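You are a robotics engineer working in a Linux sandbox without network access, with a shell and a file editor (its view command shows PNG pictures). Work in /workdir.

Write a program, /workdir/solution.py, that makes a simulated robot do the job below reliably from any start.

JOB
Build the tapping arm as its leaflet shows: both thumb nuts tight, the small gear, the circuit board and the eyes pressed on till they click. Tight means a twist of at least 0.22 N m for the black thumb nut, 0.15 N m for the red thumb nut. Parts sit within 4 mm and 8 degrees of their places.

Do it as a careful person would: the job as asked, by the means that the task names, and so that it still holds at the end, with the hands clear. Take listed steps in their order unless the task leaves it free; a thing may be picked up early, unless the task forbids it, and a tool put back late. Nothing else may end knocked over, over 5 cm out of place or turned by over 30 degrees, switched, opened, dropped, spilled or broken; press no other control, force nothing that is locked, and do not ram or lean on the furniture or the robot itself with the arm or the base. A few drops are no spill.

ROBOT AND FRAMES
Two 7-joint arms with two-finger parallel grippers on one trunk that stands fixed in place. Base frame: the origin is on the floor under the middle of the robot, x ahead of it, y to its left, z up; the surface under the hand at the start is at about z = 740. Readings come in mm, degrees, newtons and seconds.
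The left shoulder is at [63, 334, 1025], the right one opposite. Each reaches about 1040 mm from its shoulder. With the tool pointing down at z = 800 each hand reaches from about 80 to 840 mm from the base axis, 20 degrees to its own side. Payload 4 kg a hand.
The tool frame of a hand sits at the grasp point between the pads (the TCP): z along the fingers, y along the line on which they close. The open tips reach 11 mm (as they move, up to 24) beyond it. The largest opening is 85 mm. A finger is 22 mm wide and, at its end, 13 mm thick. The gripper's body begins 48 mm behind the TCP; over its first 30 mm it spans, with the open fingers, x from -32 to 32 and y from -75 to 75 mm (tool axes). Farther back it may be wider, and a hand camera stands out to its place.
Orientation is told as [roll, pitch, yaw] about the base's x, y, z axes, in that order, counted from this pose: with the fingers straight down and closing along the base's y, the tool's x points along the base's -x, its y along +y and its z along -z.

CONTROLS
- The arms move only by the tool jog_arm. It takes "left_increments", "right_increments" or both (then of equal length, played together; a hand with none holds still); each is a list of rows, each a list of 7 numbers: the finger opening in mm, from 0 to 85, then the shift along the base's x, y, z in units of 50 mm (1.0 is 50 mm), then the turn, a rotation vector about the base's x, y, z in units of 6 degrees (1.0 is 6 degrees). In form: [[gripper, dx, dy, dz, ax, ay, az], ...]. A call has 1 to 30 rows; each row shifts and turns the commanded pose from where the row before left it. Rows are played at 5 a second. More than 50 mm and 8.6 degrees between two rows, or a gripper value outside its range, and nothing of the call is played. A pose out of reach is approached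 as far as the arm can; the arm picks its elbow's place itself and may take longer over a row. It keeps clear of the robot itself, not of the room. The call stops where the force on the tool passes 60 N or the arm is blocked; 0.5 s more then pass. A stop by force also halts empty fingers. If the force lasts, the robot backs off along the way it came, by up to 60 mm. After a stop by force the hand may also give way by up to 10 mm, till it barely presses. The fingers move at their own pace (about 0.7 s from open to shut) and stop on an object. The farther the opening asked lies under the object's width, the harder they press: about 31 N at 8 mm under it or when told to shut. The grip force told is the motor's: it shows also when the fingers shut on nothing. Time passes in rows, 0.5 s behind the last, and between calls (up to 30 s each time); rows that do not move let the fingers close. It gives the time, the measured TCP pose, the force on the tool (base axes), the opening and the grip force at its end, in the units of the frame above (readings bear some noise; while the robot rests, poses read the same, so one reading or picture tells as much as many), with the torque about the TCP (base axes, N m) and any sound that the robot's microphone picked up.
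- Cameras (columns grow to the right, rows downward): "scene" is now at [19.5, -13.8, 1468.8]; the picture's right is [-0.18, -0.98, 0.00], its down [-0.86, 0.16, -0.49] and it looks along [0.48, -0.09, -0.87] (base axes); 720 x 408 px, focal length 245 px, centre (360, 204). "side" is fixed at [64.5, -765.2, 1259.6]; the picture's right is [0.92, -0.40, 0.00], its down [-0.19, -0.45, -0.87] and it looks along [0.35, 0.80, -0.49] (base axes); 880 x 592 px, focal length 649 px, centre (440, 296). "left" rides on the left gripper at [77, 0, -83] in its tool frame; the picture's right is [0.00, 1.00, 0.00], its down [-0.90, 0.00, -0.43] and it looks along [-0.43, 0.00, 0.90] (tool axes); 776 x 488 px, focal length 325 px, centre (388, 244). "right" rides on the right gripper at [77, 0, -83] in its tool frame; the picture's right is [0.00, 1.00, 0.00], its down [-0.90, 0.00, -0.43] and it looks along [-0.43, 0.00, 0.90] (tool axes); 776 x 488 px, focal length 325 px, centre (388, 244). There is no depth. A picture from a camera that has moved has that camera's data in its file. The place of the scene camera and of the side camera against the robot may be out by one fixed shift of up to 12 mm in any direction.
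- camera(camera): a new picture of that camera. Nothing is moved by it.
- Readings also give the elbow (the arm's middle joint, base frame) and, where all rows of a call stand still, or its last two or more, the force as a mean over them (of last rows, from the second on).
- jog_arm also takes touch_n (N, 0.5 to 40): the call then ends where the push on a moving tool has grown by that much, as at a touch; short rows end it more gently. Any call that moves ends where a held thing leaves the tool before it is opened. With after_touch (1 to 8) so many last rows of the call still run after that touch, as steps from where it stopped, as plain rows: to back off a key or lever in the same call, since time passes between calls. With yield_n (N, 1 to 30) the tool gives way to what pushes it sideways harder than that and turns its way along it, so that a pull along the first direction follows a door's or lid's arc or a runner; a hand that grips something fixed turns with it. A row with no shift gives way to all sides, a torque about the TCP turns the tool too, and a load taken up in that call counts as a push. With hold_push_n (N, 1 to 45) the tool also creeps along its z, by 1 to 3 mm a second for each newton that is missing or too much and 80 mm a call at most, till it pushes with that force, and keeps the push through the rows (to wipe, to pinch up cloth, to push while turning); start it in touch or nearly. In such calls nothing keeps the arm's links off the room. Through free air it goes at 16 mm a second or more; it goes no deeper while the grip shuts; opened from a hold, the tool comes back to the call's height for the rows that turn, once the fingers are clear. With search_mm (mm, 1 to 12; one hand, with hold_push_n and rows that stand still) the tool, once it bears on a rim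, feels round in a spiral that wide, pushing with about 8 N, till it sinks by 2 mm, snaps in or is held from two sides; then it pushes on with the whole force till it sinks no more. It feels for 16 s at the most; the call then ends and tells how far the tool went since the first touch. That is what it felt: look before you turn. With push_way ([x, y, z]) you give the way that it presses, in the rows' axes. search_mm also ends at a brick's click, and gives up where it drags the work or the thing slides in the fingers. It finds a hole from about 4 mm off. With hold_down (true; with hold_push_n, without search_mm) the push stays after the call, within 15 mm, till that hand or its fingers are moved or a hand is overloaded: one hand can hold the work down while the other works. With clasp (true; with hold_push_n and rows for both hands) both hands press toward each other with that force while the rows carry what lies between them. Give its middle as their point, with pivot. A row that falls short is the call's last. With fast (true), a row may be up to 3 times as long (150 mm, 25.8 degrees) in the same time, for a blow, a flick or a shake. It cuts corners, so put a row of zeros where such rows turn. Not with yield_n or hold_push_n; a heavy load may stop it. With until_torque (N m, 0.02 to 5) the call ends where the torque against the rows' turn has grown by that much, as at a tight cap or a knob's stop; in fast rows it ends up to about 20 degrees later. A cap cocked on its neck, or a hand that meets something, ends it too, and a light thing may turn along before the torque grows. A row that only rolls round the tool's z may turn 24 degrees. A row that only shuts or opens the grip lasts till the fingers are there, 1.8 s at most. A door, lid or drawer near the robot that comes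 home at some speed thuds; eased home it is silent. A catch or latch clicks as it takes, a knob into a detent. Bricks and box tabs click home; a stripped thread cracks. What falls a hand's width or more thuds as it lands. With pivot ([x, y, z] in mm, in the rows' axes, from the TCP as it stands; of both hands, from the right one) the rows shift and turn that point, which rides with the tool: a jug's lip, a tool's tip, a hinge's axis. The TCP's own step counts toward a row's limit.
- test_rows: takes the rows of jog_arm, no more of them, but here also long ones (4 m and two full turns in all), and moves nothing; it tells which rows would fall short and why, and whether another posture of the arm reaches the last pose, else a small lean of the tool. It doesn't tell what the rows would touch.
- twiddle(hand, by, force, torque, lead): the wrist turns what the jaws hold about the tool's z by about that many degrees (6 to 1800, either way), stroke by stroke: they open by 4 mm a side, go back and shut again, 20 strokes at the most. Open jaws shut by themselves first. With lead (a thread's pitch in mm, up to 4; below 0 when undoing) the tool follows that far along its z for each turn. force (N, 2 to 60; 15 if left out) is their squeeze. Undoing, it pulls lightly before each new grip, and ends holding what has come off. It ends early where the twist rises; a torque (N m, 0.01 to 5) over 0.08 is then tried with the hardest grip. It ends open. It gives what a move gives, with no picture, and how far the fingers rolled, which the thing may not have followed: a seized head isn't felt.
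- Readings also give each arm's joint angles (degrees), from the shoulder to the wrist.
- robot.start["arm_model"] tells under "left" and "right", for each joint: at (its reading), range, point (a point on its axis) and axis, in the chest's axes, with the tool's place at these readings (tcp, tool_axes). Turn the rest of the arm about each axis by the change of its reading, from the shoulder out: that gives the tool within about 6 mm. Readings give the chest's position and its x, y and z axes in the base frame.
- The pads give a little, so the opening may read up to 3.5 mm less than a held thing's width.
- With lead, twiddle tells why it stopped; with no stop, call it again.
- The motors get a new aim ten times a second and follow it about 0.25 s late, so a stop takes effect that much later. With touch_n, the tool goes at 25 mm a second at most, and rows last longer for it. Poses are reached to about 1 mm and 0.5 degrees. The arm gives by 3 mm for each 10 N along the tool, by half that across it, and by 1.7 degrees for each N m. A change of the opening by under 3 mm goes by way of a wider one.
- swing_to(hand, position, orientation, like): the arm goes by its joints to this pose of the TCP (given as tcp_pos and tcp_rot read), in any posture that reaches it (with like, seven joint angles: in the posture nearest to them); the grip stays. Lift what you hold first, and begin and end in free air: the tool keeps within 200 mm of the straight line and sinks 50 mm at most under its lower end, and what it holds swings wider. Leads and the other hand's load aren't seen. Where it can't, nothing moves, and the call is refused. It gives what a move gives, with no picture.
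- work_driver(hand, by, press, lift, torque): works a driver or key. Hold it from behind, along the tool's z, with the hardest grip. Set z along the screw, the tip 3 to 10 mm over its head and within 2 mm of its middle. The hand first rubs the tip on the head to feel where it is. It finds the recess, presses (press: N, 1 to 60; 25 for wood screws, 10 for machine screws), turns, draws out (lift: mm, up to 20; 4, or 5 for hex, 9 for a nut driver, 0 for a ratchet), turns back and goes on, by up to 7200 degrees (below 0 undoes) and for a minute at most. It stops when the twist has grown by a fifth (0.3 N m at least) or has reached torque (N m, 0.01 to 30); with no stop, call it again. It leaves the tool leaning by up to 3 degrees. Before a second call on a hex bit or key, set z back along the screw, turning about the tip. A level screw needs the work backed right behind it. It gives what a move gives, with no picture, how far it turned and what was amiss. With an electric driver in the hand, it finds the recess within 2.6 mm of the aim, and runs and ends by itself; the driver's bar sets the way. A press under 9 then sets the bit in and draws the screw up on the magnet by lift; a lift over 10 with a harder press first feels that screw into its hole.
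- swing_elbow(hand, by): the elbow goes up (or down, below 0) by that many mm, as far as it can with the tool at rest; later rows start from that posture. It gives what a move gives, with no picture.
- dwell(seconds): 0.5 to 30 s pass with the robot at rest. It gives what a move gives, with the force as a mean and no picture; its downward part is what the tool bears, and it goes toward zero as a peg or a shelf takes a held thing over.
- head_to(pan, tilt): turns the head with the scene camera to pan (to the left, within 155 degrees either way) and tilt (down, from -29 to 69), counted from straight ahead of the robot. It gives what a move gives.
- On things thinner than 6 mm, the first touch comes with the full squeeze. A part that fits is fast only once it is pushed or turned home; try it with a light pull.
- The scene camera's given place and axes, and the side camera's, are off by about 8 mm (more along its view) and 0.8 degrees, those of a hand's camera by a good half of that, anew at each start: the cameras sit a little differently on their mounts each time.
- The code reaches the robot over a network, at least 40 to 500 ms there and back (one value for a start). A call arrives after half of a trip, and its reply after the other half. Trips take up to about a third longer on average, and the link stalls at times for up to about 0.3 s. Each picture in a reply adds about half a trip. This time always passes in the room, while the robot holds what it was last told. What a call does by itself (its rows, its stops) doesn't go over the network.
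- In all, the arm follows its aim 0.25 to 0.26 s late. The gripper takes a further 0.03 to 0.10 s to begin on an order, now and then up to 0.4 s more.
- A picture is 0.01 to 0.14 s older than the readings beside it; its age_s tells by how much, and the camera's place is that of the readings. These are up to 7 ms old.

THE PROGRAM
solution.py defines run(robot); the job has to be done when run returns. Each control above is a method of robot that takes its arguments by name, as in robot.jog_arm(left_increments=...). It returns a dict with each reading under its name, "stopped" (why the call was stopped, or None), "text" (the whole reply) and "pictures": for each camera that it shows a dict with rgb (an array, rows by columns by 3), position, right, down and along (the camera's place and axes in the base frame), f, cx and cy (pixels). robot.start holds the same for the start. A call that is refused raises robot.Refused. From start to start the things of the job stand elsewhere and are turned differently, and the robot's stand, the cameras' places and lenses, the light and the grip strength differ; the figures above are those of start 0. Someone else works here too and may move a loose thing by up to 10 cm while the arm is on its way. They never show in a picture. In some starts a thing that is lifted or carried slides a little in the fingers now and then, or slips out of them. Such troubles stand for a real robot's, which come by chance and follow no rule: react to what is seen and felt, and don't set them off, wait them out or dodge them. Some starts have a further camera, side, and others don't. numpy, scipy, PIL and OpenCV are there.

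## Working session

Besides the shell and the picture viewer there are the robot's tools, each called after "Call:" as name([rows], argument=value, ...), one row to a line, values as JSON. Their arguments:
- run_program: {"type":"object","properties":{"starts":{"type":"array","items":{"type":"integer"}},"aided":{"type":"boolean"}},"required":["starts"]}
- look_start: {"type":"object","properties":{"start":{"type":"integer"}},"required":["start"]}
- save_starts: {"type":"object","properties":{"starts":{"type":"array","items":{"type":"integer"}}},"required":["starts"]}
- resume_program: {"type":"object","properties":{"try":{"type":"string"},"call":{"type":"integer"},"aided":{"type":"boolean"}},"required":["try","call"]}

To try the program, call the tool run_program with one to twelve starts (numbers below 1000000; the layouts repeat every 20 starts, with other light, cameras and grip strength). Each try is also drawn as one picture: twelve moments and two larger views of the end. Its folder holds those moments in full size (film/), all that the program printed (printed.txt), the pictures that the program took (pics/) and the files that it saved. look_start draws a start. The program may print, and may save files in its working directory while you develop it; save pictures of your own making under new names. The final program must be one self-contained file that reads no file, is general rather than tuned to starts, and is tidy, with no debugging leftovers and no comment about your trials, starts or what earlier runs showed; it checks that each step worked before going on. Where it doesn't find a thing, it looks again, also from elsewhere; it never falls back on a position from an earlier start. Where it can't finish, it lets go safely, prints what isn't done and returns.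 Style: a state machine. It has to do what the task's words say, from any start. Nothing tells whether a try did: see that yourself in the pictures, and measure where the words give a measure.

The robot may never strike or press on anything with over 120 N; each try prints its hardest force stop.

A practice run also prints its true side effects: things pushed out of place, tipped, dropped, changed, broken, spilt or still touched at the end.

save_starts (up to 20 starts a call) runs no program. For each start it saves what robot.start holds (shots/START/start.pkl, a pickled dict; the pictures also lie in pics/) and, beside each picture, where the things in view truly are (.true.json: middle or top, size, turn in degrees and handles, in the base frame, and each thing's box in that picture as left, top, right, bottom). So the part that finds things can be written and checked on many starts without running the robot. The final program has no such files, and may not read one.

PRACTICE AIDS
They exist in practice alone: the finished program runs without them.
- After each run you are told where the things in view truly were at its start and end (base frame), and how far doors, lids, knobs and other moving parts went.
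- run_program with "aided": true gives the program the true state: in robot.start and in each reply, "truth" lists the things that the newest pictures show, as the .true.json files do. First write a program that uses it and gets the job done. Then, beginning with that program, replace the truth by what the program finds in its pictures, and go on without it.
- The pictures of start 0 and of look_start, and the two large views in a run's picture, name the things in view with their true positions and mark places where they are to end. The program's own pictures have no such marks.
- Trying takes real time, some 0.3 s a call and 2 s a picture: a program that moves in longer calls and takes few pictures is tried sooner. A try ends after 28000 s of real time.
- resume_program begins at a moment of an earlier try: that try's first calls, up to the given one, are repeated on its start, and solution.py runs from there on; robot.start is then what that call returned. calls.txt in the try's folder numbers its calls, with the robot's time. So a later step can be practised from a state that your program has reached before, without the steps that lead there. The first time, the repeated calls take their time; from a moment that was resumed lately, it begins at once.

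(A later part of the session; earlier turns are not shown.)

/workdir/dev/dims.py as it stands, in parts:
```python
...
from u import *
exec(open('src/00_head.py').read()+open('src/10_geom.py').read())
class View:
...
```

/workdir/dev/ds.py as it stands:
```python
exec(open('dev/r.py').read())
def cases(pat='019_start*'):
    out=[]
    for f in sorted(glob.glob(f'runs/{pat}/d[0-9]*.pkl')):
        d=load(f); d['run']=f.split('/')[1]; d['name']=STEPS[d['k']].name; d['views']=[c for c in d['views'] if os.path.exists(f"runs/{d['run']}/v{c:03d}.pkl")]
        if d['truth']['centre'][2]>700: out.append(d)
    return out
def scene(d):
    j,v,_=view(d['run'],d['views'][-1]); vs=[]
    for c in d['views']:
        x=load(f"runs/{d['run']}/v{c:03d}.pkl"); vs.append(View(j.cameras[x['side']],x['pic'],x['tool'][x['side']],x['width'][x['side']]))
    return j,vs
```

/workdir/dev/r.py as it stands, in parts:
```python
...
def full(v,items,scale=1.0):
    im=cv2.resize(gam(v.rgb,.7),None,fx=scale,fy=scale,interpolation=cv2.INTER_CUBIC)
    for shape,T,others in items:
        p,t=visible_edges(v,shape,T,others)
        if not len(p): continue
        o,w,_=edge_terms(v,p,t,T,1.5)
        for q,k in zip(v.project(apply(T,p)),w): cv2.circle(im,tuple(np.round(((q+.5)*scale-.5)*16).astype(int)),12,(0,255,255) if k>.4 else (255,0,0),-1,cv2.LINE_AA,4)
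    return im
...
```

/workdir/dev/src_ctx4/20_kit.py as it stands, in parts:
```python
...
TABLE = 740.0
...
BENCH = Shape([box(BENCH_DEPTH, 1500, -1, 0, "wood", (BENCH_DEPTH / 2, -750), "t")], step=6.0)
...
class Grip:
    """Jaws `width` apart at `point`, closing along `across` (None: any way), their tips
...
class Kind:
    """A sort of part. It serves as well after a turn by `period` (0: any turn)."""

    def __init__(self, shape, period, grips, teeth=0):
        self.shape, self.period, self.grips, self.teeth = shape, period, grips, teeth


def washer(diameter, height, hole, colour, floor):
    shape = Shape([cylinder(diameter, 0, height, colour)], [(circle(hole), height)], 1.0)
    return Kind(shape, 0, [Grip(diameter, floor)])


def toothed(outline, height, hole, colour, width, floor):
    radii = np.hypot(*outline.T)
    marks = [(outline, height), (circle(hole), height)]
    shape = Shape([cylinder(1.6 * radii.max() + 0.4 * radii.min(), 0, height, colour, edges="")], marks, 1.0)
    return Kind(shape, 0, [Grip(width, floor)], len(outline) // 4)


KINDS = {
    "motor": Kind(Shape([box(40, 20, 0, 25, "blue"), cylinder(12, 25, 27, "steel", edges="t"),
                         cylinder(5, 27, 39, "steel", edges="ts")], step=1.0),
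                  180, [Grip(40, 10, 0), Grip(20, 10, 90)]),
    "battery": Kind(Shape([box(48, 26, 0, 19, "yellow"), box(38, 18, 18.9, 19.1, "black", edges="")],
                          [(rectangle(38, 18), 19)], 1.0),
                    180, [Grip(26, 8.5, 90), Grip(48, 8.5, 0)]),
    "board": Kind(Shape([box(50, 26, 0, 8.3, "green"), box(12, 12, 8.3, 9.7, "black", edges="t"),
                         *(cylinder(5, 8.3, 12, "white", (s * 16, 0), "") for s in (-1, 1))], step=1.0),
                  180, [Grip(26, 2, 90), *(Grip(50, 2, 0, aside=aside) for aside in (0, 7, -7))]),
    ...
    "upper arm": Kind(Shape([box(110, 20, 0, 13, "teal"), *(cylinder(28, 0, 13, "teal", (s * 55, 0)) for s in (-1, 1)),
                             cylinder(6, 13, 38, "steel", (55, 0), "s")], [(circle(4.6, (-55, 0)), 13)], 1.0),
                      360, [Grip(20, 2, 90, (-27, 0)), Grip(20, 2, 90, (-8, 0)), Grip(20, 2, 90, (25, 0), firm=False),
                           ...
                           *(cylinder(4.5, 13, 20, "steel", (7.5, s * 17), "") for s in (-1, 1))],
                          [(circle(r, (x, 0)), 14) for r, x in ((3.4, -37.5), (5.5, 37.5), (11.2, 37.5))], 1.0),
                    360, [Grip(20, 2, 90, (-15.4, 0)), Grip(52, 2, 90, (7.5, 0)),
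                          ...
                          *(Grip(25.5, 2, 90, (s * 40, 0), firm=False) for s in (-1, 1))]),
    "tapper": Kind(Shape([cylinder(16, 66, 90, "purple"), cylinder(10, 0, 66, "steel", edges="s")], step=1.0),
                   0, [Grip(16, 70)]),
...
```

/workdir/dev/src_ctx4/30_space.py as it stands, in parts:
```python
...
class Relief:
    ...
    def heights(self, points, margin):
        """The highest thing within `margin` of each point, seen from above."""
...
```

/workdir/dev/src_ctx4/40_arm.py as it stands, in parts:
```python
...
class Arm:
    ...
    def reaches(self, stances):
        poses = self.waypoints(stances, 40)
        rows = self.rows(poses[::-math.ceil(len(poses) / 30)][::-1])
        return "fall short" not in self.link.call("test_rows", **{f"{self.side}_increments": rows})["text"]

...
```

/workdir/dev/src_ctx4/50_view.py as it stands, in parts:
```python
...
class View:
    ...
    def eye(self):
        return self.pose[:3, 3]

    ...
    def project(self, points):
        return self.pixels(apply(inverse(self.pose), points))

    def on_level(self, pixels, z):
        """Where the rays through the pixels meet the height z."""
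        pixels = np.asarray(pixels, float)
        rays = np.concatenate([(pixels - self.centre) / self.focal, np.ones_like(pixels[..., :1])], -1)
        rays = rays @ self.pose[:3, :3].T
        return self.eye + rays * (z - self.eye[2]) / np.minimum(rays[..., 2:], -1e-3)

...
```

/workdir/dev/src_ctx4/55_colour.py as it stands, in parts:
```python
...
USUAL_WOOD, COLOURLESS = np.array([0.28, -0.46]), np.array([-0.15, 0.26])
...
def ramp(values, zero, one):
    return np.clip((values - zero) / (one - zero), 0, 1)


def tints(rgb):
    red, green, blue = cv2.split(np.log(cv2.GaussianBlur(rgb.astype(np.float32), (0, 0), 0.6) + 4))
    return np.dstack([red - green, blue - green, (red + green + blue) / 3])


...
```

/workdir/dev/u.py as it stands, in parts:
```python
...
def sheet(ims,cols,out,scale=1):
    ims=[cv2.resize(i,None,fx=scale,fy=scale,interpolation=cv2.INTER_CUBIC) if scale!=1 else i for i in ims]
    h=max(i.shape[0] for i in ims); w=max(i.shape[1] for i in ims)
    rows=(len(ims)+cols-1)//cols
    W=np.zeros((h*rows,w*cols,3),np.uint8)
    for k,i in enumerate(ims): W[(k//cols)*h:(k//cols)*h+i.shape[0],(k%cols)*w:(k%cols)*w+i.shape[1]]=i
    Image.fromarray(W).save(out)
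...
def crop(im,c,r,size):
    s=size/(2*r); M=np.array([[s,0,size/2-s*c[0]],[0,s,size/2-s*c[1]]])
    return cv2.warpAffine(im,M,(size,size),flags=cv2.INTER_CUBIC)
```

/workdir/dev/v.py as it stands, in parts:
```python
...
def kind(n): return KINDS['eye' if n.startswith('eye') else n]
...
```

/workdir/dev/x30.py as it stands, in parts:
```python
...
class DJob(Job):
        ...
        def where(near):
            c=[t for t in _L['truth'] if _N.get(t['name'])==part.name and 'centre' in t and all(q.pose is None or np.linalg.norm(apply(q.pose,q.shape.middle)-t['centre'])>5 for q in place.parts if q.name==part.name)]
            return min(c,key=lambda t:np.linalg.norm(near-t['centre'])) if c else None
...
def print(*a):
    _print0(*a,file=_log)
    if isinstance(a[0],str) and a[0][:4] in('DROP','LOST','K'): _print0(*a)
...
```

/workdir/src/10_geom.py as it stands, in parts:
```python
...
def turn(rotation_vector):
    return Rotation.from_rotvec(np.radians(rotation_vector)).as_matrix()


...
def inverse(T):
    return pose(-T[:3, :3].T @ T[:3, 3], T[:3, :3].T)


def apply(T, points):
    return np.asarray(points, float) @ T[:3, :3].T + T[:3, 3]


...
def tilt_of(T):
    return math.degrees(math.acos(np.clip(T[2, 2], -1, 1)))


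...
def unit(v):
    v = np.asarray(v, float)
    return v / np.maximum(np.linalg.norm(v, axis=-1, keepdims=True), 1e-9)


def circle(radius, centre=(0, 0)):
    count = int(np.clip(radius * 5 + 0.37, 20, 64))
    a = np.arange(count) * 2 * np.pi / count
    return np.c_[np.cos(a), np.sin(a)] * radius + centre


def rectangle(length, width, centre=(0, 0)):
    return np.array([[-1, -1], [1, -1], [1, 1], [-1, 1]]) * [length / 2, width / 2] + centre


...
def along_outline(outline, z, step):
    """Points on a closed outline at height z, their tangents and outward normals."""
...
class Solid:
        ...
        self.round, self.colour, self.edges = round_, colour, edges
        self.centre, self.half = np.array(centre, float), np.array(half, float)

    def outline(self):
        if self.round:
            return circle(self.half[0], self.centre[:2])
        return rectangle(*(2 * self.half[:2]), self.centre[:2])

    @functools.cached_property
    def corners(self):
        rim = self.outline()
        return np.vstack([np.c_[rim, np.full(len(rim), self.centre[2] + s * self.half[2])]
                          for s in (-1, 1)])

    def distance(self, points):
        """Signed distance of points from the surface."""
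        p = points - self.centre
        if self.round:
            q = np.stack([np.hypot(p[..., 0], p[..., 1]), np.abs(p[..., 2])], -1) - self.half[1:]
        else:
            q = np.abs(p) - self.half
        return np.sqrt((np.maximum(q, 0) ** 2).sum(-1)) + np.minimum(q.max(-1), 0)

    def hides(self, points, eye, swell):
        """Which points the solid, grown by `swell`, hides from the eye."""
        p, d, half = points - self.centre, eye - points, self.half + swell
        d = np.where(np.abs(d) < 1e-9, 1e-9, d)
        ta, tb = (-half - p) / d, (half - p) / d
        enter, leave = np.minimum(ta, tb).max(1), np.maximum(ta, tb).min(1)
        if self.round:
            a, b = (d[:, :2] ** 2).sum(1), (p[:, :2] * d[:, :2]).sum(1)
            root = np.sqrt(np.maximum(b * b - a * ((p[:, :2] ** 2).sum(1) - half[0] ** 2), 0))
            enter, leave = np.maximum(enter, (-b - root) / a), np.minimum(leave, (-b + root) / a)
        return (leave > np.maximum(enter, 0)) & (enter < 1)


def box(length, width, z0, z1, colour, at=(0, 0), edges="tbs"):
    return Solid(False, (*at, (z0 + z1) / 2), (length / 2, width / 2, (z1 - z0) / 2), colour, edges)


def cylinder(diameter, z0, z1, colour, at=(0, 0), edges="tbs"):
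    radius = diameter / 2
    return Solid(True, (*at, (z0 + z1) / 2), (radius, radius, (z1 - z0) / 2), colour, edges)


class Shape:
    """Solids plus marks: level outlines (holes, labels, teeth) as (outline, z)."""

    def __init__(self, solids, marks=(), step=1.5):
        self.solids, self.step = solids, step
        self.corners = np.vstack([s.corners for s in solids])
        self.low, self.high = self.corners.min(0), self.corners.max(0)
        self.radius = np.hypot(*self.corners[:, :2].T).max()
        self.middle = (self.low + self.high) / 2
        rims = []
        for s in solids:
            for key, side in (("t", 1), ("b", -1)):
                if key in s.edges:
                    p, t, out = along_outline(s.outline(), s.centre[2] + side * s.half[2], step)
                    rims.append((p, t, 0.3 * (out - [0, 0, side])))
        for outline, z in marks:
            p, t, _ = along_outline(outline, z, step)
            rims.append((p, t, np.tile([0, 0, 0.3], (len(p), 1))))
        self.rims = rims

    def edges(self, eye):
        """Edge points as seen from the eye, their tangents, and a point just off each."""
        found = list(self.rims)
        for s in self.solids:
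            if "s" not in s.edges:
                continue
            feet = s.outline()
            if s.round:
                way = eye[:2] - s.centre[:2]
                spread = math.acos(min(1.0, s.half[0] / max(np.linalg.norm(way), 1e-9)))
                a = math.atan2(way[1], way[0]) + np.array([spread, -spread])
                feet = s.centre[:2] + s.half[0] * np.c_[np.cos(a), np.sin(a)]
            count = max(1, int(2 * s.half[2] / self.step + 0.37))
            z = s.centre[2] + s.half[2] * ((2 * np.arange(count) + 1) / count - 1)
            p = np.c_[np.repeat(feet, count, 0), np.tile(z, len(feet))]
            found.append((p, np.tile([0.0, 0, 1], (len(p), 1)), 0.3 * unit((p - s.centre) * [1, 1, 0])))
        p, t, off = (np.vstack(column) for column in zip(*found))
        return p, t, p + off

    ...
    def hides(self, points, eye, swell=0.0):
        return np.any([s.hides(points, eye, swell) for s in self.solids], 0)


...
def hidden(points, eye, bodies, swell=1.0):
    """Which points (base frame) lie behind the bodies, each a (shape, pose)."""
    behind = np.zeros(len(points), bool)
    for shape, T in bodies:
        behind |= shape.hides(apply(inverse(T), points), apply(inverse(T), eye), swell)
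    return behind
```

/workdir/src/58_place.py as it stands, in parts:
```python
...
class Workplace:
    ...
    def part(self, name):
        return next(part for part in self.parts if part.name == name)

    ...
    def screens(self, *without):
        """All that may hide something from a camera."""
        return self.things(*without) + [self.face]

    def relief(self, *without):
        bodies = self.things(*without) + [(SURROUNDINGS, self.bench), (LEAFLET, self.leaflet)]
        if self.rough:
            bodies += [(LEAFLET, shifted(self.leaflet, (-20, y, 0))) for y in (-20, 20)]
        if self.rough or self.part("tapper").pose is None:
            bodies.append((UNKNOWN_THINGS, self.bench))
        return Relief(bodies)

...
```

View /workdir/dev/t.png

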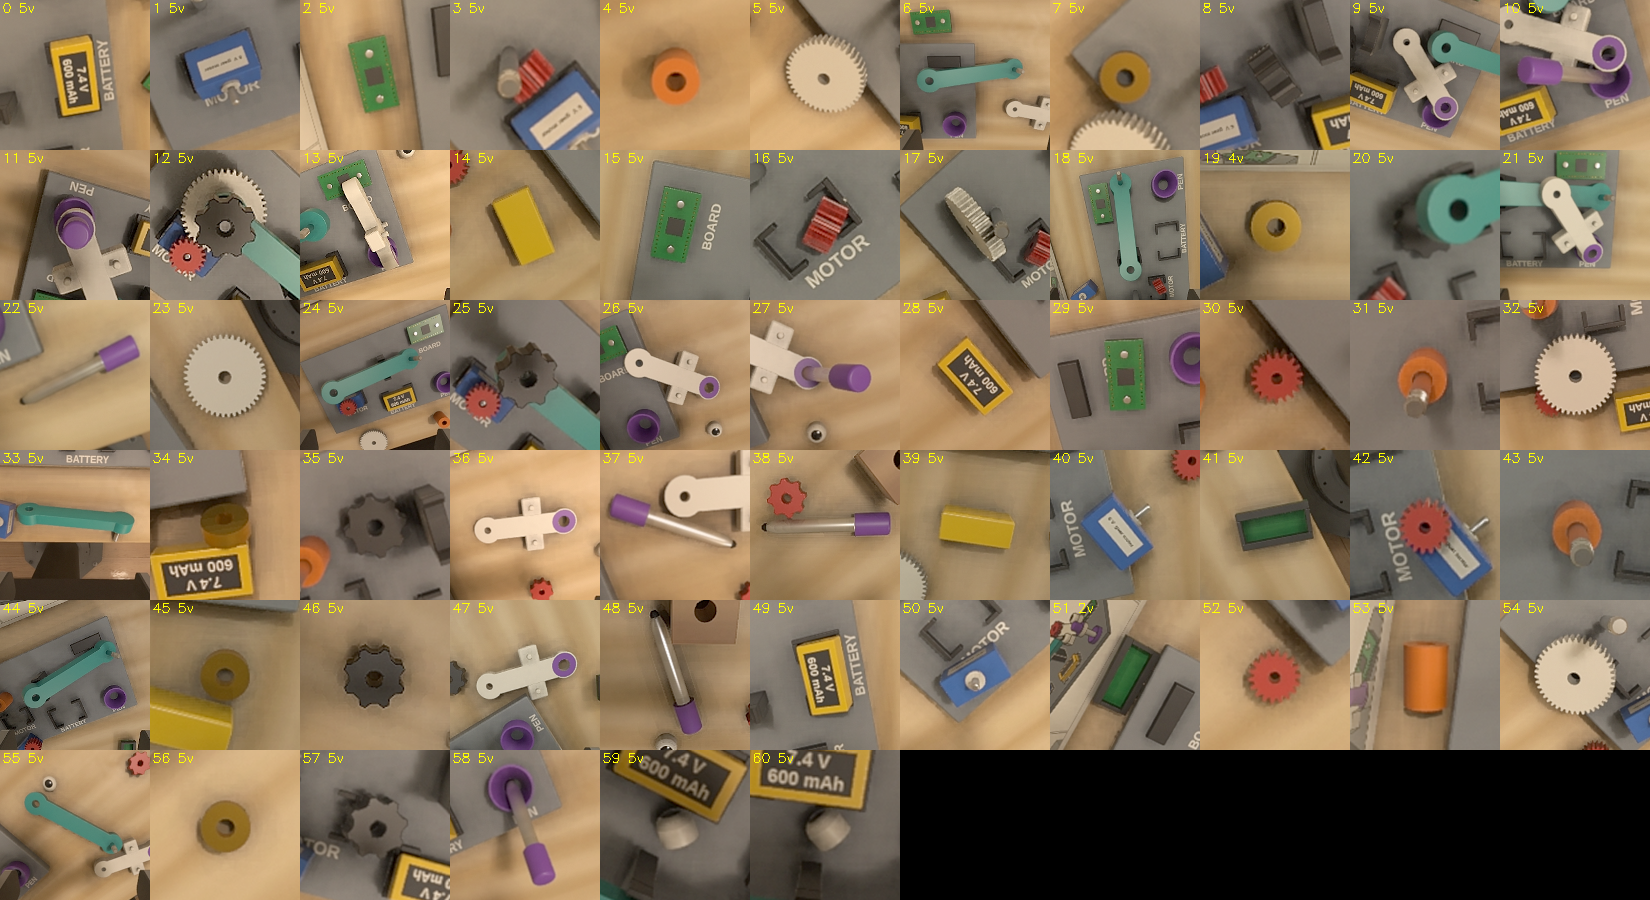

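```bash
cd /workdir && cat > dev/t39.py <<'E'
exec(open('dev/ds.py').read())
ims=[]; C=cases()
for i in (41,40,22,59,57,8,33):
    d=C[i]; j,vs=scene(d); print(i,d['truth'])
    for v in vs[1:5]:
        c=np.array(d['truth']['centre'],float); r=(KINDS[d['name']].shape.radius+8+40*(d['name']=='tapper'))*325/np.linalg.norm(v.eye-c)
        im=gam(crop(v.rgb,v.project(c),r,230),.7); ims.append(im)
sheet(ims,8,'dev/t.png')
E
python dev/t39.py | cut -c1-250
```

```text
41 {'name': 'green circuit board', 'centre': [230.0, -66.0, 746.0], 'size': [50.0, 26.0, 12.0], 'yaw': -19.0, 'tilt': 180, 'foot_top_z': [740.0, 752.0]}
40 {'name': 'blue motor', 'centre': [306.0, 82.0, 768.0], 'size': [40.0, 20.0, 39.0], 'yaw': 119.0, 'tilt': 90, 'foot_top_z': [758.0, 778.0]}
22 {'name': 'purple tapper', 'centre': [414.0, -144.0, 747.0], 'size': [16.0, 16.0, 90.0], 'yaw': 158.0, 'tilt': 87, 'foot_top_z': [736.0, 758.0]}
59 {'name': 'googly eye', 'centre': [445.0, 59.0, 766.0], 'size': [17.0, 17.0, 14.0], 'yaw': -42.0, 'tilt': 86, 'foot_top_z': [755.0, 778.0]}
57 {'name': 'black thumb nut', 'centre': [524.0, 45.0, 770.0], 'size': [34.0, 34.0, 14.0], 'yaw': 135.0, 'tilt': 162, 'foot_top_z': [756.0, 784.0]}
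8 {'name': 'black thumb nut', 'centre': [505.0, 12.0, 775.0], 'size': [34.0, 34.0, 14.0], 'yaw': 17.0, 'tilt': 90, 'foot_top_z': [751.0, 799.0]}
33 {'name': 'teal upper arm', 'centre': [281.0, -66.0, 750.0], 'size': [138.0, 28.0, 38.0], 'yaw': -95.0, 'tilt': 116, 'foot_top_z': [730.0, 771.0]}
```

View /workdir/dev/t.png

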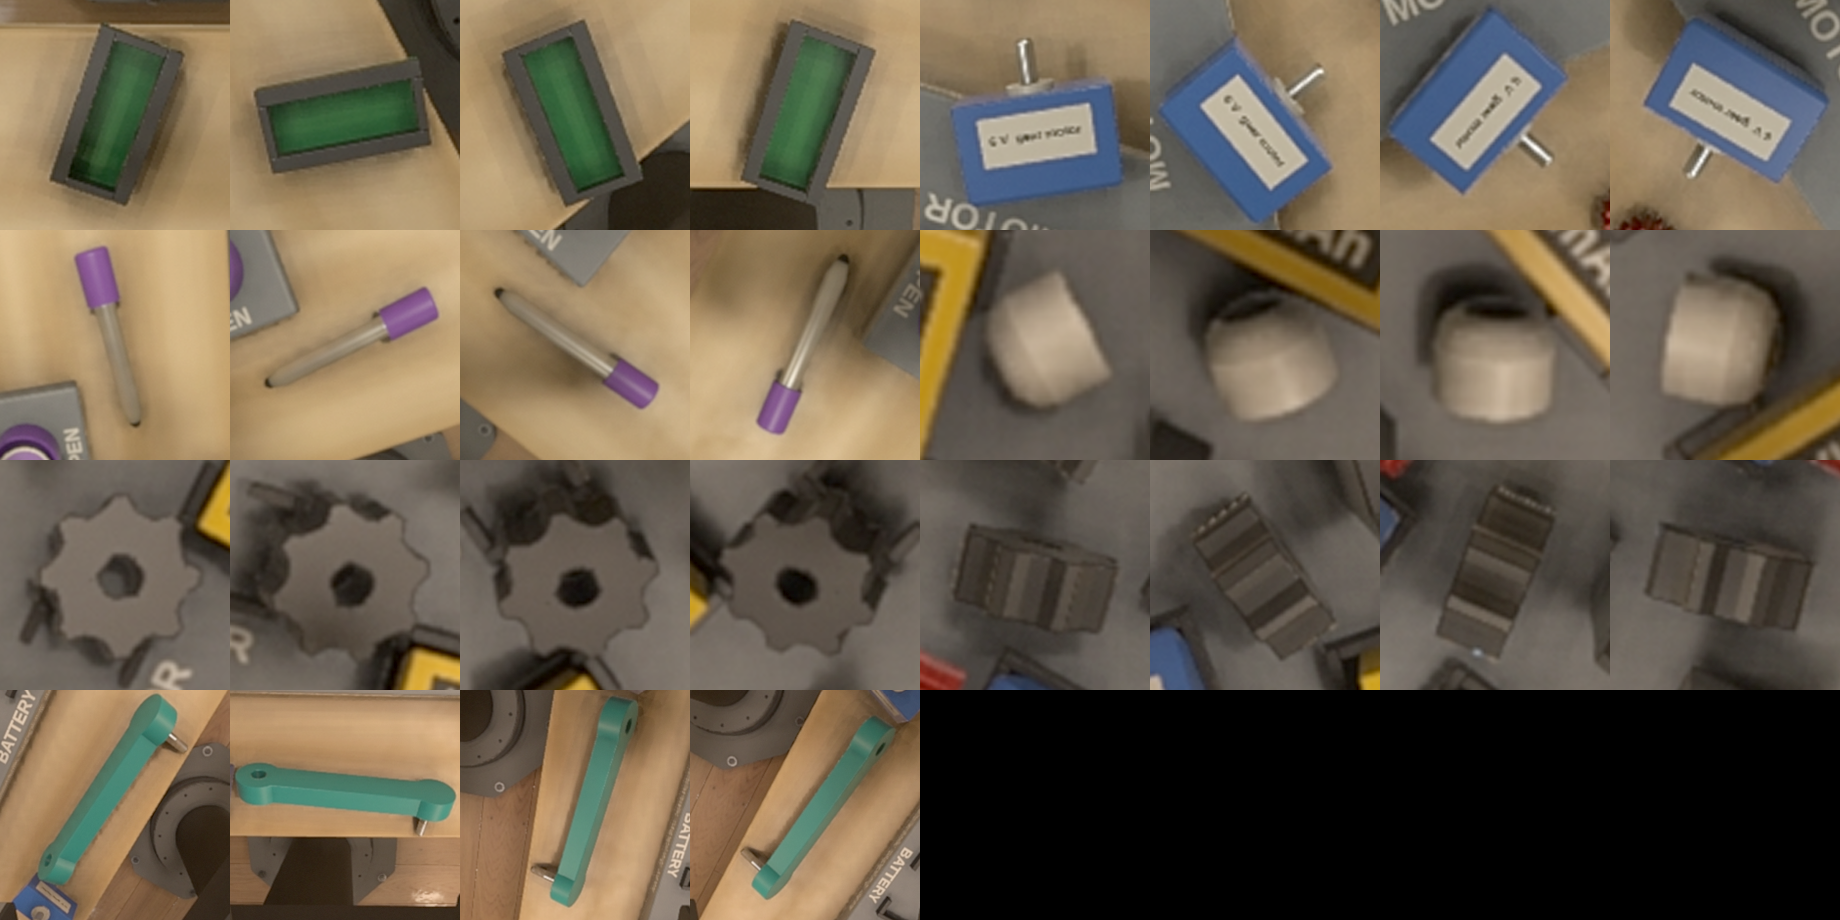

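```bash
cd /workdir && python - <<'E'
def sub(f,a,b):
    s=open(f).read(); assert s.count(a)==1,(f,a,s.count(a)); open(f,'w').write(s.replace(a,b))
g='src/10_geom.py'
sub(g,'''    def hides(self, points, eye, swell):
        """Which points the solid, grown by `swell`, hides from the eye."""''','''    def covers(self, points, eye, swell=0.0):
        """Up to which share of the way from each point to the eye the solid, grown by `swell`, reaches."""''')
sub(g,'''        return (leave > np.maximum(enter, 0)) & (enter < 1)
''','''        return leave * ((leave > np.maximum(enter, 0)) & (enter < 1))
''')
sub(g,'np.any([s.hides(points, eye, swell) for s in self.solids], 0)','np.any([s.covers(points, eye, swell) > 0 for s in self.solids], 0)')
sub(g,'''    """Solids plus marks: level outlines (holes, labels, teeth) as (outline, z)."""''','''    """Solids plus marks: level outlines (holes, labels, teeth) as (outline, z), on the underside for z = 0."""''')
sub(g,'''        for outline, z in marks:
            p, t, _ = along_outline(outline, z, step)
            rims.append((p, t, np.tile([0, 0, 0.3], (len(p), 1))))
        self.rims = rims
''','''        self.rims, self.marks = rims, [(z, *along_outline(outline, z, step)[:2]) for outline, z in marks]
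''')
sub(g,'''        found = list(self.rims)
''','''        found = self.rims + [(p, t, np.tile([0, 0, 0.3 if z else -0.3], (len(p), 1)))
                             for z, p, t in self.marks if (eye[2] > z) == (z > 0)]
''')
sub(g,'''    def distance(self, points):
        return np.min([s.distance(points) for s in self.solids], 0)
''','''    @functools.cached_property
    def surface(self):
        """Points spread evenly over the surface, their normals, and their colours."""
        points = np.random.default_rng(0).uniform(self.low - 1, self.high + 1, (80000, 3))
        points = points[np.abs(self.distance(points) - 0.2) < 0.2][:400]
        normals = unit(np.transpose([self.distance(points + d) - self.distance(points - d) for d in 0.05 * np.eye(3)]))
        nearest = np.argmin([s.distance(points) for s in self.solids], 0)
        return points, normals, np.array([s.colour for s in self.solids])[nearest]

    def distance(self, points):
        return np.min([s.distance(points) for s in self.solids], 0)
''')
k='src/20_kit.py'
sub(k,'''    """A sort of part. It serves as well after a turn by `period` (0: any turn)."""

    def __init__(self, shape, period, grips, teeth=0):
        self.shape, self.period, self.grips, self.teeth = shape, period, grips, teeth
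''','''    """A sort of part. It serves as well after a turn by `period` (0: any turn), and if it
    is `two_sided`, upside down."""

    def __init__(self, shape, period, grips, teeth=0, two_sided=False):
        self.shape, self.period, self.grips = shape, period, grips
        self.teeth, self.two_sided = teeth, two_sided
''')
sub(k,'''[(circle(hole), height)], 1.0)
    return Kind(shape, 0, [Grip(diameter, floor)])''','''[(circle(hole), z) for z in (0, height)], 1.0)
    return Kind(shape, 0, [Grip(diameter, floor)], two_sided=True)''')
sub(k,"marks = [(outline, height), (circle(hole), height)]","marks = list(itertools.product((outline, circle(hole)), (0, height)))")
sub(k,"len(outline) // 4)","len(outline) // 4, two_sided=True)")
sub(k,'''cylinder(5, 27, 39, "steel", edges="ts")], step=1.0),''','''cylinder(5, 27, 39, "steel", edges="ts"), box(30, 20.2, 7, 18, "white", edges="")], step=1.0),''')
sub(k,'''    "board": Kind(Shape([box(50, 26, 0, 8.3, "green"), box(12, 12, 8.3, 9.7, "black", edges="t"),
                         *(cylinder(5, 8.3, 12, "white", (s * 16, 0), "") for s in (-1, 1))], step=1.0),''','''    "board": Kind(Shape([box(50, 26, 6.5, 8.3, "green", edges="t"), box(50, 26, 0, 6.5, "black", edges="bs"),
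                         box(44, 15, -0.1, 0.1, "green", edges=""), box(12, 12, 8.3, 9.7, "black", edges="t"),
                         *(cylinder(5, 8.3, 12, "white", (s * 16, 0), "") for s in (-1, 1))],
                        [(rectangle(44, 15), 0)], 1.0),''')
sub(k,'''[(circle(4.6, (-55, 0)), 13)], 1.0),''','''
                            [(circle(4.6, (-55, 0)), z) for z in (0, 13)], 1.0),''')
sub(k,'''"s")], 
''','''"s")],
''')
sub(k,'''[(circle(r, (x, 0)), 14) for r, x in ((3.4, -37.5), (5.5, 37.5), (11.2, 37.5))], 1.0),''','''[(circle(r, (x, 0)), z) for r, x in ((3.4, -37.5), (5.5, 37.5)) for z in (0, 14)]
                          + [(circle(11.2, (37.5, 0)), 14)], 1.0),''')
sub(k,'''cylinder(10, 0, 66, "steel", edges="s")], step=1.0),''','''cylinder(10, 12, 66, "steel", edges="s"),
                          cylinder(7, 0, 12, "steel", edges="")], step=1.0),''')
E
cat > src/57_fallen.py <<'E'


# --------------------------------------------------------------------------
# Finding a part that has fallen, and may lie anyhow and on anything
# --------------------------------------------------------------------------

SHADES = ("white", "black", "steel", "grey", "paper")


class Clues:
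    """How much each pixel of a view speaks for each colour of a shape (-1 to 1), beyond
    what the known bodies account for, and how deep in the picture those bodies lie."""

    def __init__(self, view, shape, bodies, bench):
        self.view, self.to_camera = view, inverse(view.pose).astype(np.float32)
        self.depth, expected = self.render(bodies, bench)
        tint = tints(view.rgb) - np.float32(view.camera.wood + [*COLOURLESS, 0])
        colourless, light = ramp(np.hypot(tint[..., 0], tint[..., 1]), 0.28, 0.16), tint[..., 2]
        plate = expected("grey") & (view.open > 0)
        level = np.median(light[plate]) if plate.any() else 0
        usual = cv2.GaussianBlur(np.clip(light - level, -0.3, 0.3) * plate, (0, 0), 20)
        contrast = light - level - usual / np.maximum(cv2.GaussianBlur(np.float32(plate), (0, 0), 20), 0.05)
        on_plate = {"white": ramp(contrast, 0.1, 0.45), "black": 0.4 + 0.6 * ramp(contrast, -0.03, -0.35)}
        self.maps = {}
        for colour in dict.fromkeys(solid.colour for solid in shape.solids):
            like = colourless if colour == "steel" else view.colours[colour] / np.float32(255)
            known = SHADES if colour == "steel" else (colour, "steel", "paper") if colour in SHADES else (colour,)
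            if colour in on_plate:
                like = np.where(expected("grey"), on_plate[colour] * ramp(view.colours["steel"], 0, 255), like)
            accounted = cv2.dilate(np.uint8(expected(*known)), np.ones((7, 7)))
            self.maps[colour] = np.float32(np.minimum(2 * like - 1, 1.0 - accounted) * (view.open > 0))

    def render(self, bodies, bench):
        """The depth of the known bodies at each pixel, and a test for their colour there."""
        view = self.view
        ground = view.on_level(np.stack(np.meshgrid(*(np.arange(0.5, n, 2) for n in view.size)), -1), TABLE)
        on_bench = BENCH.distance(apply(inverse(bench), ground)) < 1
        colours, share = np.where(on_bench, "wood", "paper").astype("U6"), np.zeros(on_bench.shape)
        for shape, T in bodies:
            for solid in shape.solids:
                pixels = np.clip(view.project(apply(T, solid.corners)) / 2, 0, view.size / 2).astype(int)
                window = tuple(slice(a, b + 1) for a, b in zip(pixels.min(0)[::-1], pixels.max(0)[::-1]))
                points = apply(inverse(T), ground[window].reshape(-1, 3))
                covered = solid.covers(points, apply(inverse(T), view.eye)).reshape(share[window].shape)
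                colours[window][covered > share[window]] = solid.colour
                share[window] = np.maximum(share[window], covered)

        def enlarged(image):
            return cv2.resize(np.float32(image), tuple(view.size), interpolation=cv2.INTER_NEAREST)

        return enlarged(apply(self.to_camera, ground)[..., 2] * (1 - share)), lambda *names: enlarged(np.isin(colours, names)) > 0

    def read(self, image, local):
        """The image's values at points (camera frame, two axes of them); 0 where they are hidden."""
        pixels = self.view.pixels(local)
        in_front = local[..., 2] < cv2.remap(self.depth, pixels, None, cv2.INTER_NEAREST) + 4
        return cv2.remap(image, pixels, None, cv2.INTER_LINEAR) * in_front

    def votes(self, shape, grid):
        """How much the shape's main colour shows round each point of the grid."""
        main = shape.solids[0]
        local = (grid @ self.to_camera[:3, :3].T + self.to_camera[:3, 3]).astype(np.float32)
        blur = 0.4 * np.median(main.half) * self.view.focal / np.linalg.norm(self.view.eye - grid.mean((0, 1)))
        return self.read(cv2.GaussianBlur(self.maps[main.colour], (0, 0), blur), local)

    def merits(self, shape, poses):
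        """For each pose of the shape, the sum of the clues over its outline; 1 for a full cover of the usual size."""
        points, normals, colours = shape.surface
        T = self.to_camera @ poses.astype(np.float32)
        total = 0
        for colour, image in self.maps.items():
            if (colours == colour).any():
                axes = T[:, :3, :3].transpose(0, 2, 1)
                local = np.float32(points[colours == colour]) @ axes + T[:, None, :3, 3]
                facing = -unit(T[:, None, :3, 3]) @ T[:, :3, :3] @ normals[colours == colour].T
                total = total + (self.read(image, local) * np.maximum(facing[:, 0], 0)).sum(1)
        return 4 * total / len(points)


def merits(clues, shape, poses):
    sunk = TABLE - (poses[:, 2, :3] @ shape.corners[::3].T + poses[:, 2, 3:]).min(1)
    return np.mean([each.merits(shape, poses) for each in clues], 0) - 0.03 * np.maximum(sunk - 1, 0)


def heaps(clues, shape, around, relief, count):
    """The middles of the places within reach of `around` where the views agree on the shape's main colour."""
    size = np.linalg.norm(shape.high - shape.low) / 2
    steps = np.arange(-220, 221, 4.0)
    plan = np.stack(np.meshgrid(around[0] + steps, around[1] + steps), -1).reshape(-1, 2)
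    grid = np.stack([np.c_[plan, np.full(len(plan), z)] for z in TABLE + np.arange(5, 112, 5)])
    votes = np.mean([each.votes(shape, grid) for each in clues], 0)
    votes[grid[..., 2] > np.maximum(relief.heights(grid, 20), TABLE) + min(size, 30)] = 0
    grid, votes, found = grid[votes > 0.05], votes[votes > 0.05], []
    while len(found) < count and len(votes):
        middle = grid[votes.argmax()]
        for _ in range(4):
            near = np.linalg.norm(grid - middle, axis=1) < size
            middle = np.average(grid[near], 0, votes[near] ** 4)
        found.append((votes.max(), middle))
        keep = ~near & (np.linalg.norm(grid - grid[votes.argmax()], axis=1) > size)
        grid, votes = grid[keep], votes[keep]
    return [middle for strength, middle in found if strength > 0.4 * found[0][0]]


def likely_poses(clues, shape, middle, count):
    """Poses round the middle that suit the clues best, each turned differently from the others."""
    chance = np.random.default_rng(0)
    points, _, colours = shape.surface
    pivot = points[colours == shape.solids[0].colour].mean(0)

    def posed(turns, places):
        poses = np.tile(np.eye(4), (len(places), 1, 1))
        poses[:, :3, :3], poses[:, :3, 3] = turns, places - turns @ pivot
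        return poses

    turns = Rotation.from_quat(chance.normal(size=(2000, 4))).as_matrix()
    turns = turns[np.argsort(-merits(clues, shape, posed(turns, np.tile(middle, (len(turns), 1)))))[:3 * count]]
    places, each = np.tile(middle, (len(turns), 1)), np.arange(len(turns))
    for spread in np.geomspace(1, 0.15, 14):
        tries = spread * chance.normal(size=(len(turns), 14, 6)) * (chance.random((len(turns), 14, 6)) < 0.5)
        tries[:, 0] = 0
        new_turns = turn(14 * tries[..., 3:].reshape(-1, 3)).reshape(-1, 14, 3, 3) @ turns[:, None]
        new_places = places[:, None] + (2 + shape.radius / 12) * tries[..., :3]
        scores = merits(clues, shape, posed(new_turns.reshape(-1, 3, 3), new_places.reshape(-1, 3))).reshape(-1, 14)
        turns, places = new_turns[each, scores.argmax(1)], new_places[each, scores.argmax(1)]
    return posed(turns, places)[np.argsort(-scores.max(1))]
E
cat > dev/t40.py <<'E'
exec(open('dev/ds.py').read())
C=cases(); ims=[]
for i in (list(map(int,sys.argv[1:])) or range(len(C))):
    d=C[i]; j,vs=scene(d); vs=vs[1:] if len(vs)>3 else vs; P=j.place; kind=KINDS[d['name']]; sh=kind.shape; c=np.array(d['truth']['centre'],float); t0=time.time()
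    cl=[Clues(v,sh,P.screens(),P.bench) for v in vs]; t1=time.time()
    H=heaps(cl,sh,c+[11,7,0],P.relief(),4); t2=time.time()
    k=int(np.argmin([np.linalg.norm(h-c) for h in H])) if H else None
    if k is None: print(i,d['name'],'no heap'); continue
    Ts=likely_poses(cl,sh,H[k],12); T=Ts[0]; m=merits(cl,sh,Ts)
    print(i,d['name'],f'heap {k}/{len(H)} e{np.linalg.norm(H[k]-c):.0f}',apply(T,sh.middle)-c,f"tilt {tilt_of(T):.0f}/{d['truth'].get('tilt',0)} m{m[0]:.2f}",'%.1f %.1f %.1f'%(t1-t0,t2-t1,time.time()-t2),flush=True)
E
python dev/t40.py
```

```text
0 battery heap 2/3 e18 [ 0.4 -0.8 -3.5] tilt 17/9 m0.57 1.4 0.3 1.1
1 motor heap 0/3 e2 [-1.8 -0.4 -3. ] tilt 66/57 m0.84 1.3 0.2 1.1
2 board heap 0/1 e8 [ 0.3  0.2 -1.9] tilt 2/0 m0.99 1.4 0.2 1.2
3 small gear heap 0/2 e1 [ 0.3  0.1 -5.7] tilt 158/90 m0.60 1.2 0.2 1.0
4 spacer heap 0/1 e1 [-0.4  0.6  1.8] tilt 176/180 m0.61 1.1 0.2 0.9
5 big gear heap 0/1 e5 [-0.4 -1.7 -6.9] tilt 173/25 m1.39 1.2 0.3 1.0
6 upper arm heap 0/1 e15 [  9.6   9.2 -13.1] tilt 62/16 m1.02 1.2 0.2 1.1
7 ring heap 0/4 e2 [0.1 1.5 0.2] tilt 161/0 m1.00 1.2 0.2 1.0
8 black nut heap 0/4 e8 [  2.7   4.5 -18.9] tilt 155/90 m1.31 1.4 0.2 1.1
9 forearm heap 0/2 e7 [ 0.8 -1.8 -3.5] tilt 18/13 m0.78 1.4 0.3 1.2
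10 tapper heap 0/3 e28 [30.6 47.5 24.6] tilt 102/46 m0.54 1.1 0.2 1.1
11 tapper heap 0/1 e47 [-3.4 -4.2 -2.6] tilt 9/4 m0.01 1.3 0.2 1.2
12 black nut heap 3/4 e13 [ -0.7   5.5 -12.6] tilt 167/0 m1.11 1.3 0.3 1.1
13 forearm heap 0/1 e7 [-2.  -0.7  2.4] tilt 92/90 m0.44 1.4 0.2 1.2
14 battery heap 0/2 e14 [-0.1  0.3  6.3] tilt 175/180 m0.90 1.2 0.2 1.0
15 board heap 0/3 e7 [ 0.1  0.7 -1.8] tilt 7/0 m0.90 1.5 0.2 1.1
16 small gear heap 0/1 e1 [-0.7  0.4 -0.6] tilt 91/90 m0.71 1.2 0.2 1.1
17 big gear no heap
18 upper arm heap 0/2 e19 [  4.4   8.3 -27.2] tilt 153/22 m1.03 1.2 0.2 1.1
19 ring heap 3/4 e6 [0.5 0.3 3.4] tilt 159/180 m1.06 1.0 0.2 0.7
20 black nut heap 0/4 e13 [ 5.   8.2 -6.7] tilt 165/180 m1.10 1.3 0.2 1.0
21 forearm heap 0/1 e16 [-2.7 -1.6 -9.6] tilt 34/23 m0.70 1.3 0.2 1.2
22 tapper heap 0/1 e34 [ 0.2  0.9 -0.6] tilt 86/87 m0.87 1.1 0.2 1.0
23 big gear heap 0/1 e11 [0.4 1.5 0.1] tilt 177/0 m1.45 1.3 0.3 1.0
24 upper arm heap 0/3 e29 [  0.5   8.7 -41.4] tilt 169/21 m1.04 1.3 0.2 1.0
25 black nut heap 2/4 e18 [ -2.2  16.7 -12.6] tilt 163/13 m0.60 1.3 0.2 0.9
26 forearm heap 0/1 e3 [ 0.3 -0.6 -4.2] tilt 15/18 m0.86 1.3 0.2 1.0
27 tapper heap 0/2 e28 [12.1 15.7 19.1] tilt 94/26 m0.68 1.2 0.2 1.0
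28 battery heap 0/1 e94 [-70.  50.  13.] tilt 112/0 m0.02 1.3 0.2 1.1
29 board heap 0/1 e3 [-0.1  0.4 -0.6] tilt 1/0 m1.11 1.3 0.3 1.1
30 small gear heap 0/2 e8 [-0.1 -0.9  2.8] tilt 163/180 m1.05 1.2 0.2 1.0
31 spacer heap 0/1 e11 [0.7 2.8 6.7] tilt 179/0 m0.06 1.2 0.2 0.9
32 big gear heap 0/1 e4 [-1.6  2.1 -4.5] tilt 160/0 m1.20 1.2 0.2 0.9
33 upper arm heap 0/1 e12 [-1.4  0.7  0.4] tilt 109/116 m0.89 1.1 0.2 1.0
34 ring heap 0/2 e4 [ 0.5  2.9 -2.3] tilt 144/63 m1.18 1.2 0.2 0.9
35 black nut heap 0/4 e3 [-1.2 -1.  -0.3] tilt 162/180 m1.29 1.3 0.3 0.9
36 forearm heap 0/1 e7 [0.7 0.2 1.4] tilt 10/0 m0.97 1.2 0.2 1.0
37 tapper heap 0/1 e34 [11.9 -8.  12. ] tilt 103/87 m0.92 1.2 0.2 1.0
38 tapper heap 0/1 e33 [1.3 0.9 1. ] tilt 90/87 m0.84 1.2 0.2 1.0
39 battery heap 0/2 e2 [-0.2  0.3 -0.9] tilt 94/90 m0.67 1.2 0.2 1.0
40 motor heap 0/1 e15 [ 0.6 -0.1  0.6] tilt 111/90 m0.81 1.3 0.2 1.1
41 board heap 0/1 e8 [ 0.   0.1 -1. ] tilt 178/180 m1.14 1.2 0.2 1.1
42 small gear heap 0/1 e17 [ 0.3  1.  -5.2] tilt 171/0 m0.94 1.2 0.2 1.0
43 spacer heap 0/1 e6 [-0.3  2.9  1.3] tilt 174/0 m0.06 1.3 0.2 0.9
44 upper arm heap 0/2 e23 [ -6.1   6.6 -26.7] tilt 132/29 m1.17 1.3 0.2 1.1
45 ring heap 2/4 e7 [-0.7  0.5  1.7] tilt 169/180 m1.08 1.2 0.2 1.0
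46 black nut heap 0/4 e5 [ 0.3  1.  -0.7] tilt 178/0 m0.90 1.2 0.2 1.0
47 forearm heap 0/1 e8 [-0.7 -0.4  0.9] tilt 7/0 m0.99 1.4 0.2 1.2
48 tapper heap 0/1 e33 [1.4 0.8 3.2] tilt 93/87 m0.87 1.1 0.2 1.0
49 battery heap 1/2 e8 [-0.3  0.6 -2.3] tilt 24/19 m0.80 1.3 0.2 1.0
50 motor heap 0/1 e1 [-1.   0.4  1.8] tilt 3/0 m0.62 1.2 0.2 1.1
51 board heap 0/2 e17 [-2.1 -0.   2.5] tilt 169/168 m1.11 0.7 0.2 0.6
52 small gear heap 0/2 e6 [-0.5  0.5 -0.5] tilt 179/0 m0.96 1.2 0.2 0.9
53 spacer heap 0/2 e7 [-0.8  1.2 -0.5] tilt 90/90 m0.93 1.3 0.2 1.1
54 big gear no heap
55 upper arm heap 0/1 e3 [-1.4  2.7  1.1] tilt 7/0 m0.88 1.3 0.2 1.1
56 ring heap 3/4 e6 [0.4 0.5 2.7] tilt 164/0 m1.07 1.2 0.2 0.9
57 black nut heap 2/4 e38 [-9.4 34.4 -5.9] tilt 163/162 m0.77 1.3 0.2 0.9
58 tapper heap 0/1 e31 [-5.2  1.8 -7.1] tilt 33/44 m0.44 1.3 0.2 1.0
59 eye heap 0/1 e7 [-3.2 -4.1 -0.6] tilt 81/86 m0.29 1.3 0.2 1.1
60 eye heap 0/1 e7 [-2.5 -3.3 -0.9] tilt 85/86 m0.15 1.4 0.2 1.0
```

```bash
cd /workdir && cat > dev/t41.py <<'E'
exec(open('dev/ds.py').read())
C=cases(); ims=[]
for i in map(int,sys.argv[1:]):
    d=C[i]; j,vs=scene(d); vs=vs[1:] if len(vs)>3 else vs; P=j.place; kind=KINDS[d['name']]; sh=kind.shape; c=np.array(d['truth']['centre'],float)
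    print(i,d['name'],[np.round(unit(v.eye-c),2) for v in vs],vs[0].camera.wood)
    for v in vs:
        cl=Clues(v,sh,P.screens(),P.bench); r=(sh.radius+25+30*(d['name']=='tapper'))*325/np.linalg.norm(v.eye-c); m=np.uint8(127.5+127*cl.maps[sh.solids[0].colour])
        ims+=[gam(crop(v.rgb,v.project(c),r,200),.7),crop(np.dstack([m]*3),v.project(c),r,200)]
sheet(ims,8,'dev/t.png')
E
python dev/t41.py 17 54 28 31 59 57
```

```text
17 big gear [array([-0.2, -0.1,  1. ]), array([ 0.1, -0.1,  1. ]), array([ 0.2, -0.1,  1. ]), array([0.1, 0.1, 1. ])] [ 0.2 -0.5  4.8]
54 big gear [array([-0.1, -0.2,  1. ]), array([ 0.1, -0.1,  1. ]), array([ 0.2, -0. ,  1. ]), array([0. , 0.2, 1. ])] [ 0.3 -0.4  4.9]
28 battery [array([-0.2, -0.1,  1. ]), array([ 0.2, -0.1,  1. ]), array([ 0.2, -0.1,  1. ]), array([0.1, 0.1, 1. ])] [ 0.3 -0.5  4.8]
31 spacer [array([-0.2, -0.2,  1. ]), array([-0.1, -0.2,  1. ]), array([ 0.2, -0.1,  1. ]), array([0.1, 0.2, 1. ])] [ 0.3 -0.5  4.8]
59 eye [array([ 0.1, -0.2,  1. ]), array([0.2, 0.1, 1. ]), array([0.1, 0.3, 1. ]), array([-0.1,  0.1,  1. ])] [ 0.3 -0.5  4.7]
57 black nut [array([ 0.1, -0.2,  1. ]), array([0.2, 0. , 1. ]), array([0.1, 0.1, 1. ]), array([-0.1,  0.2,  1. ])] [ 0.3 -0.5  4.8]
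```

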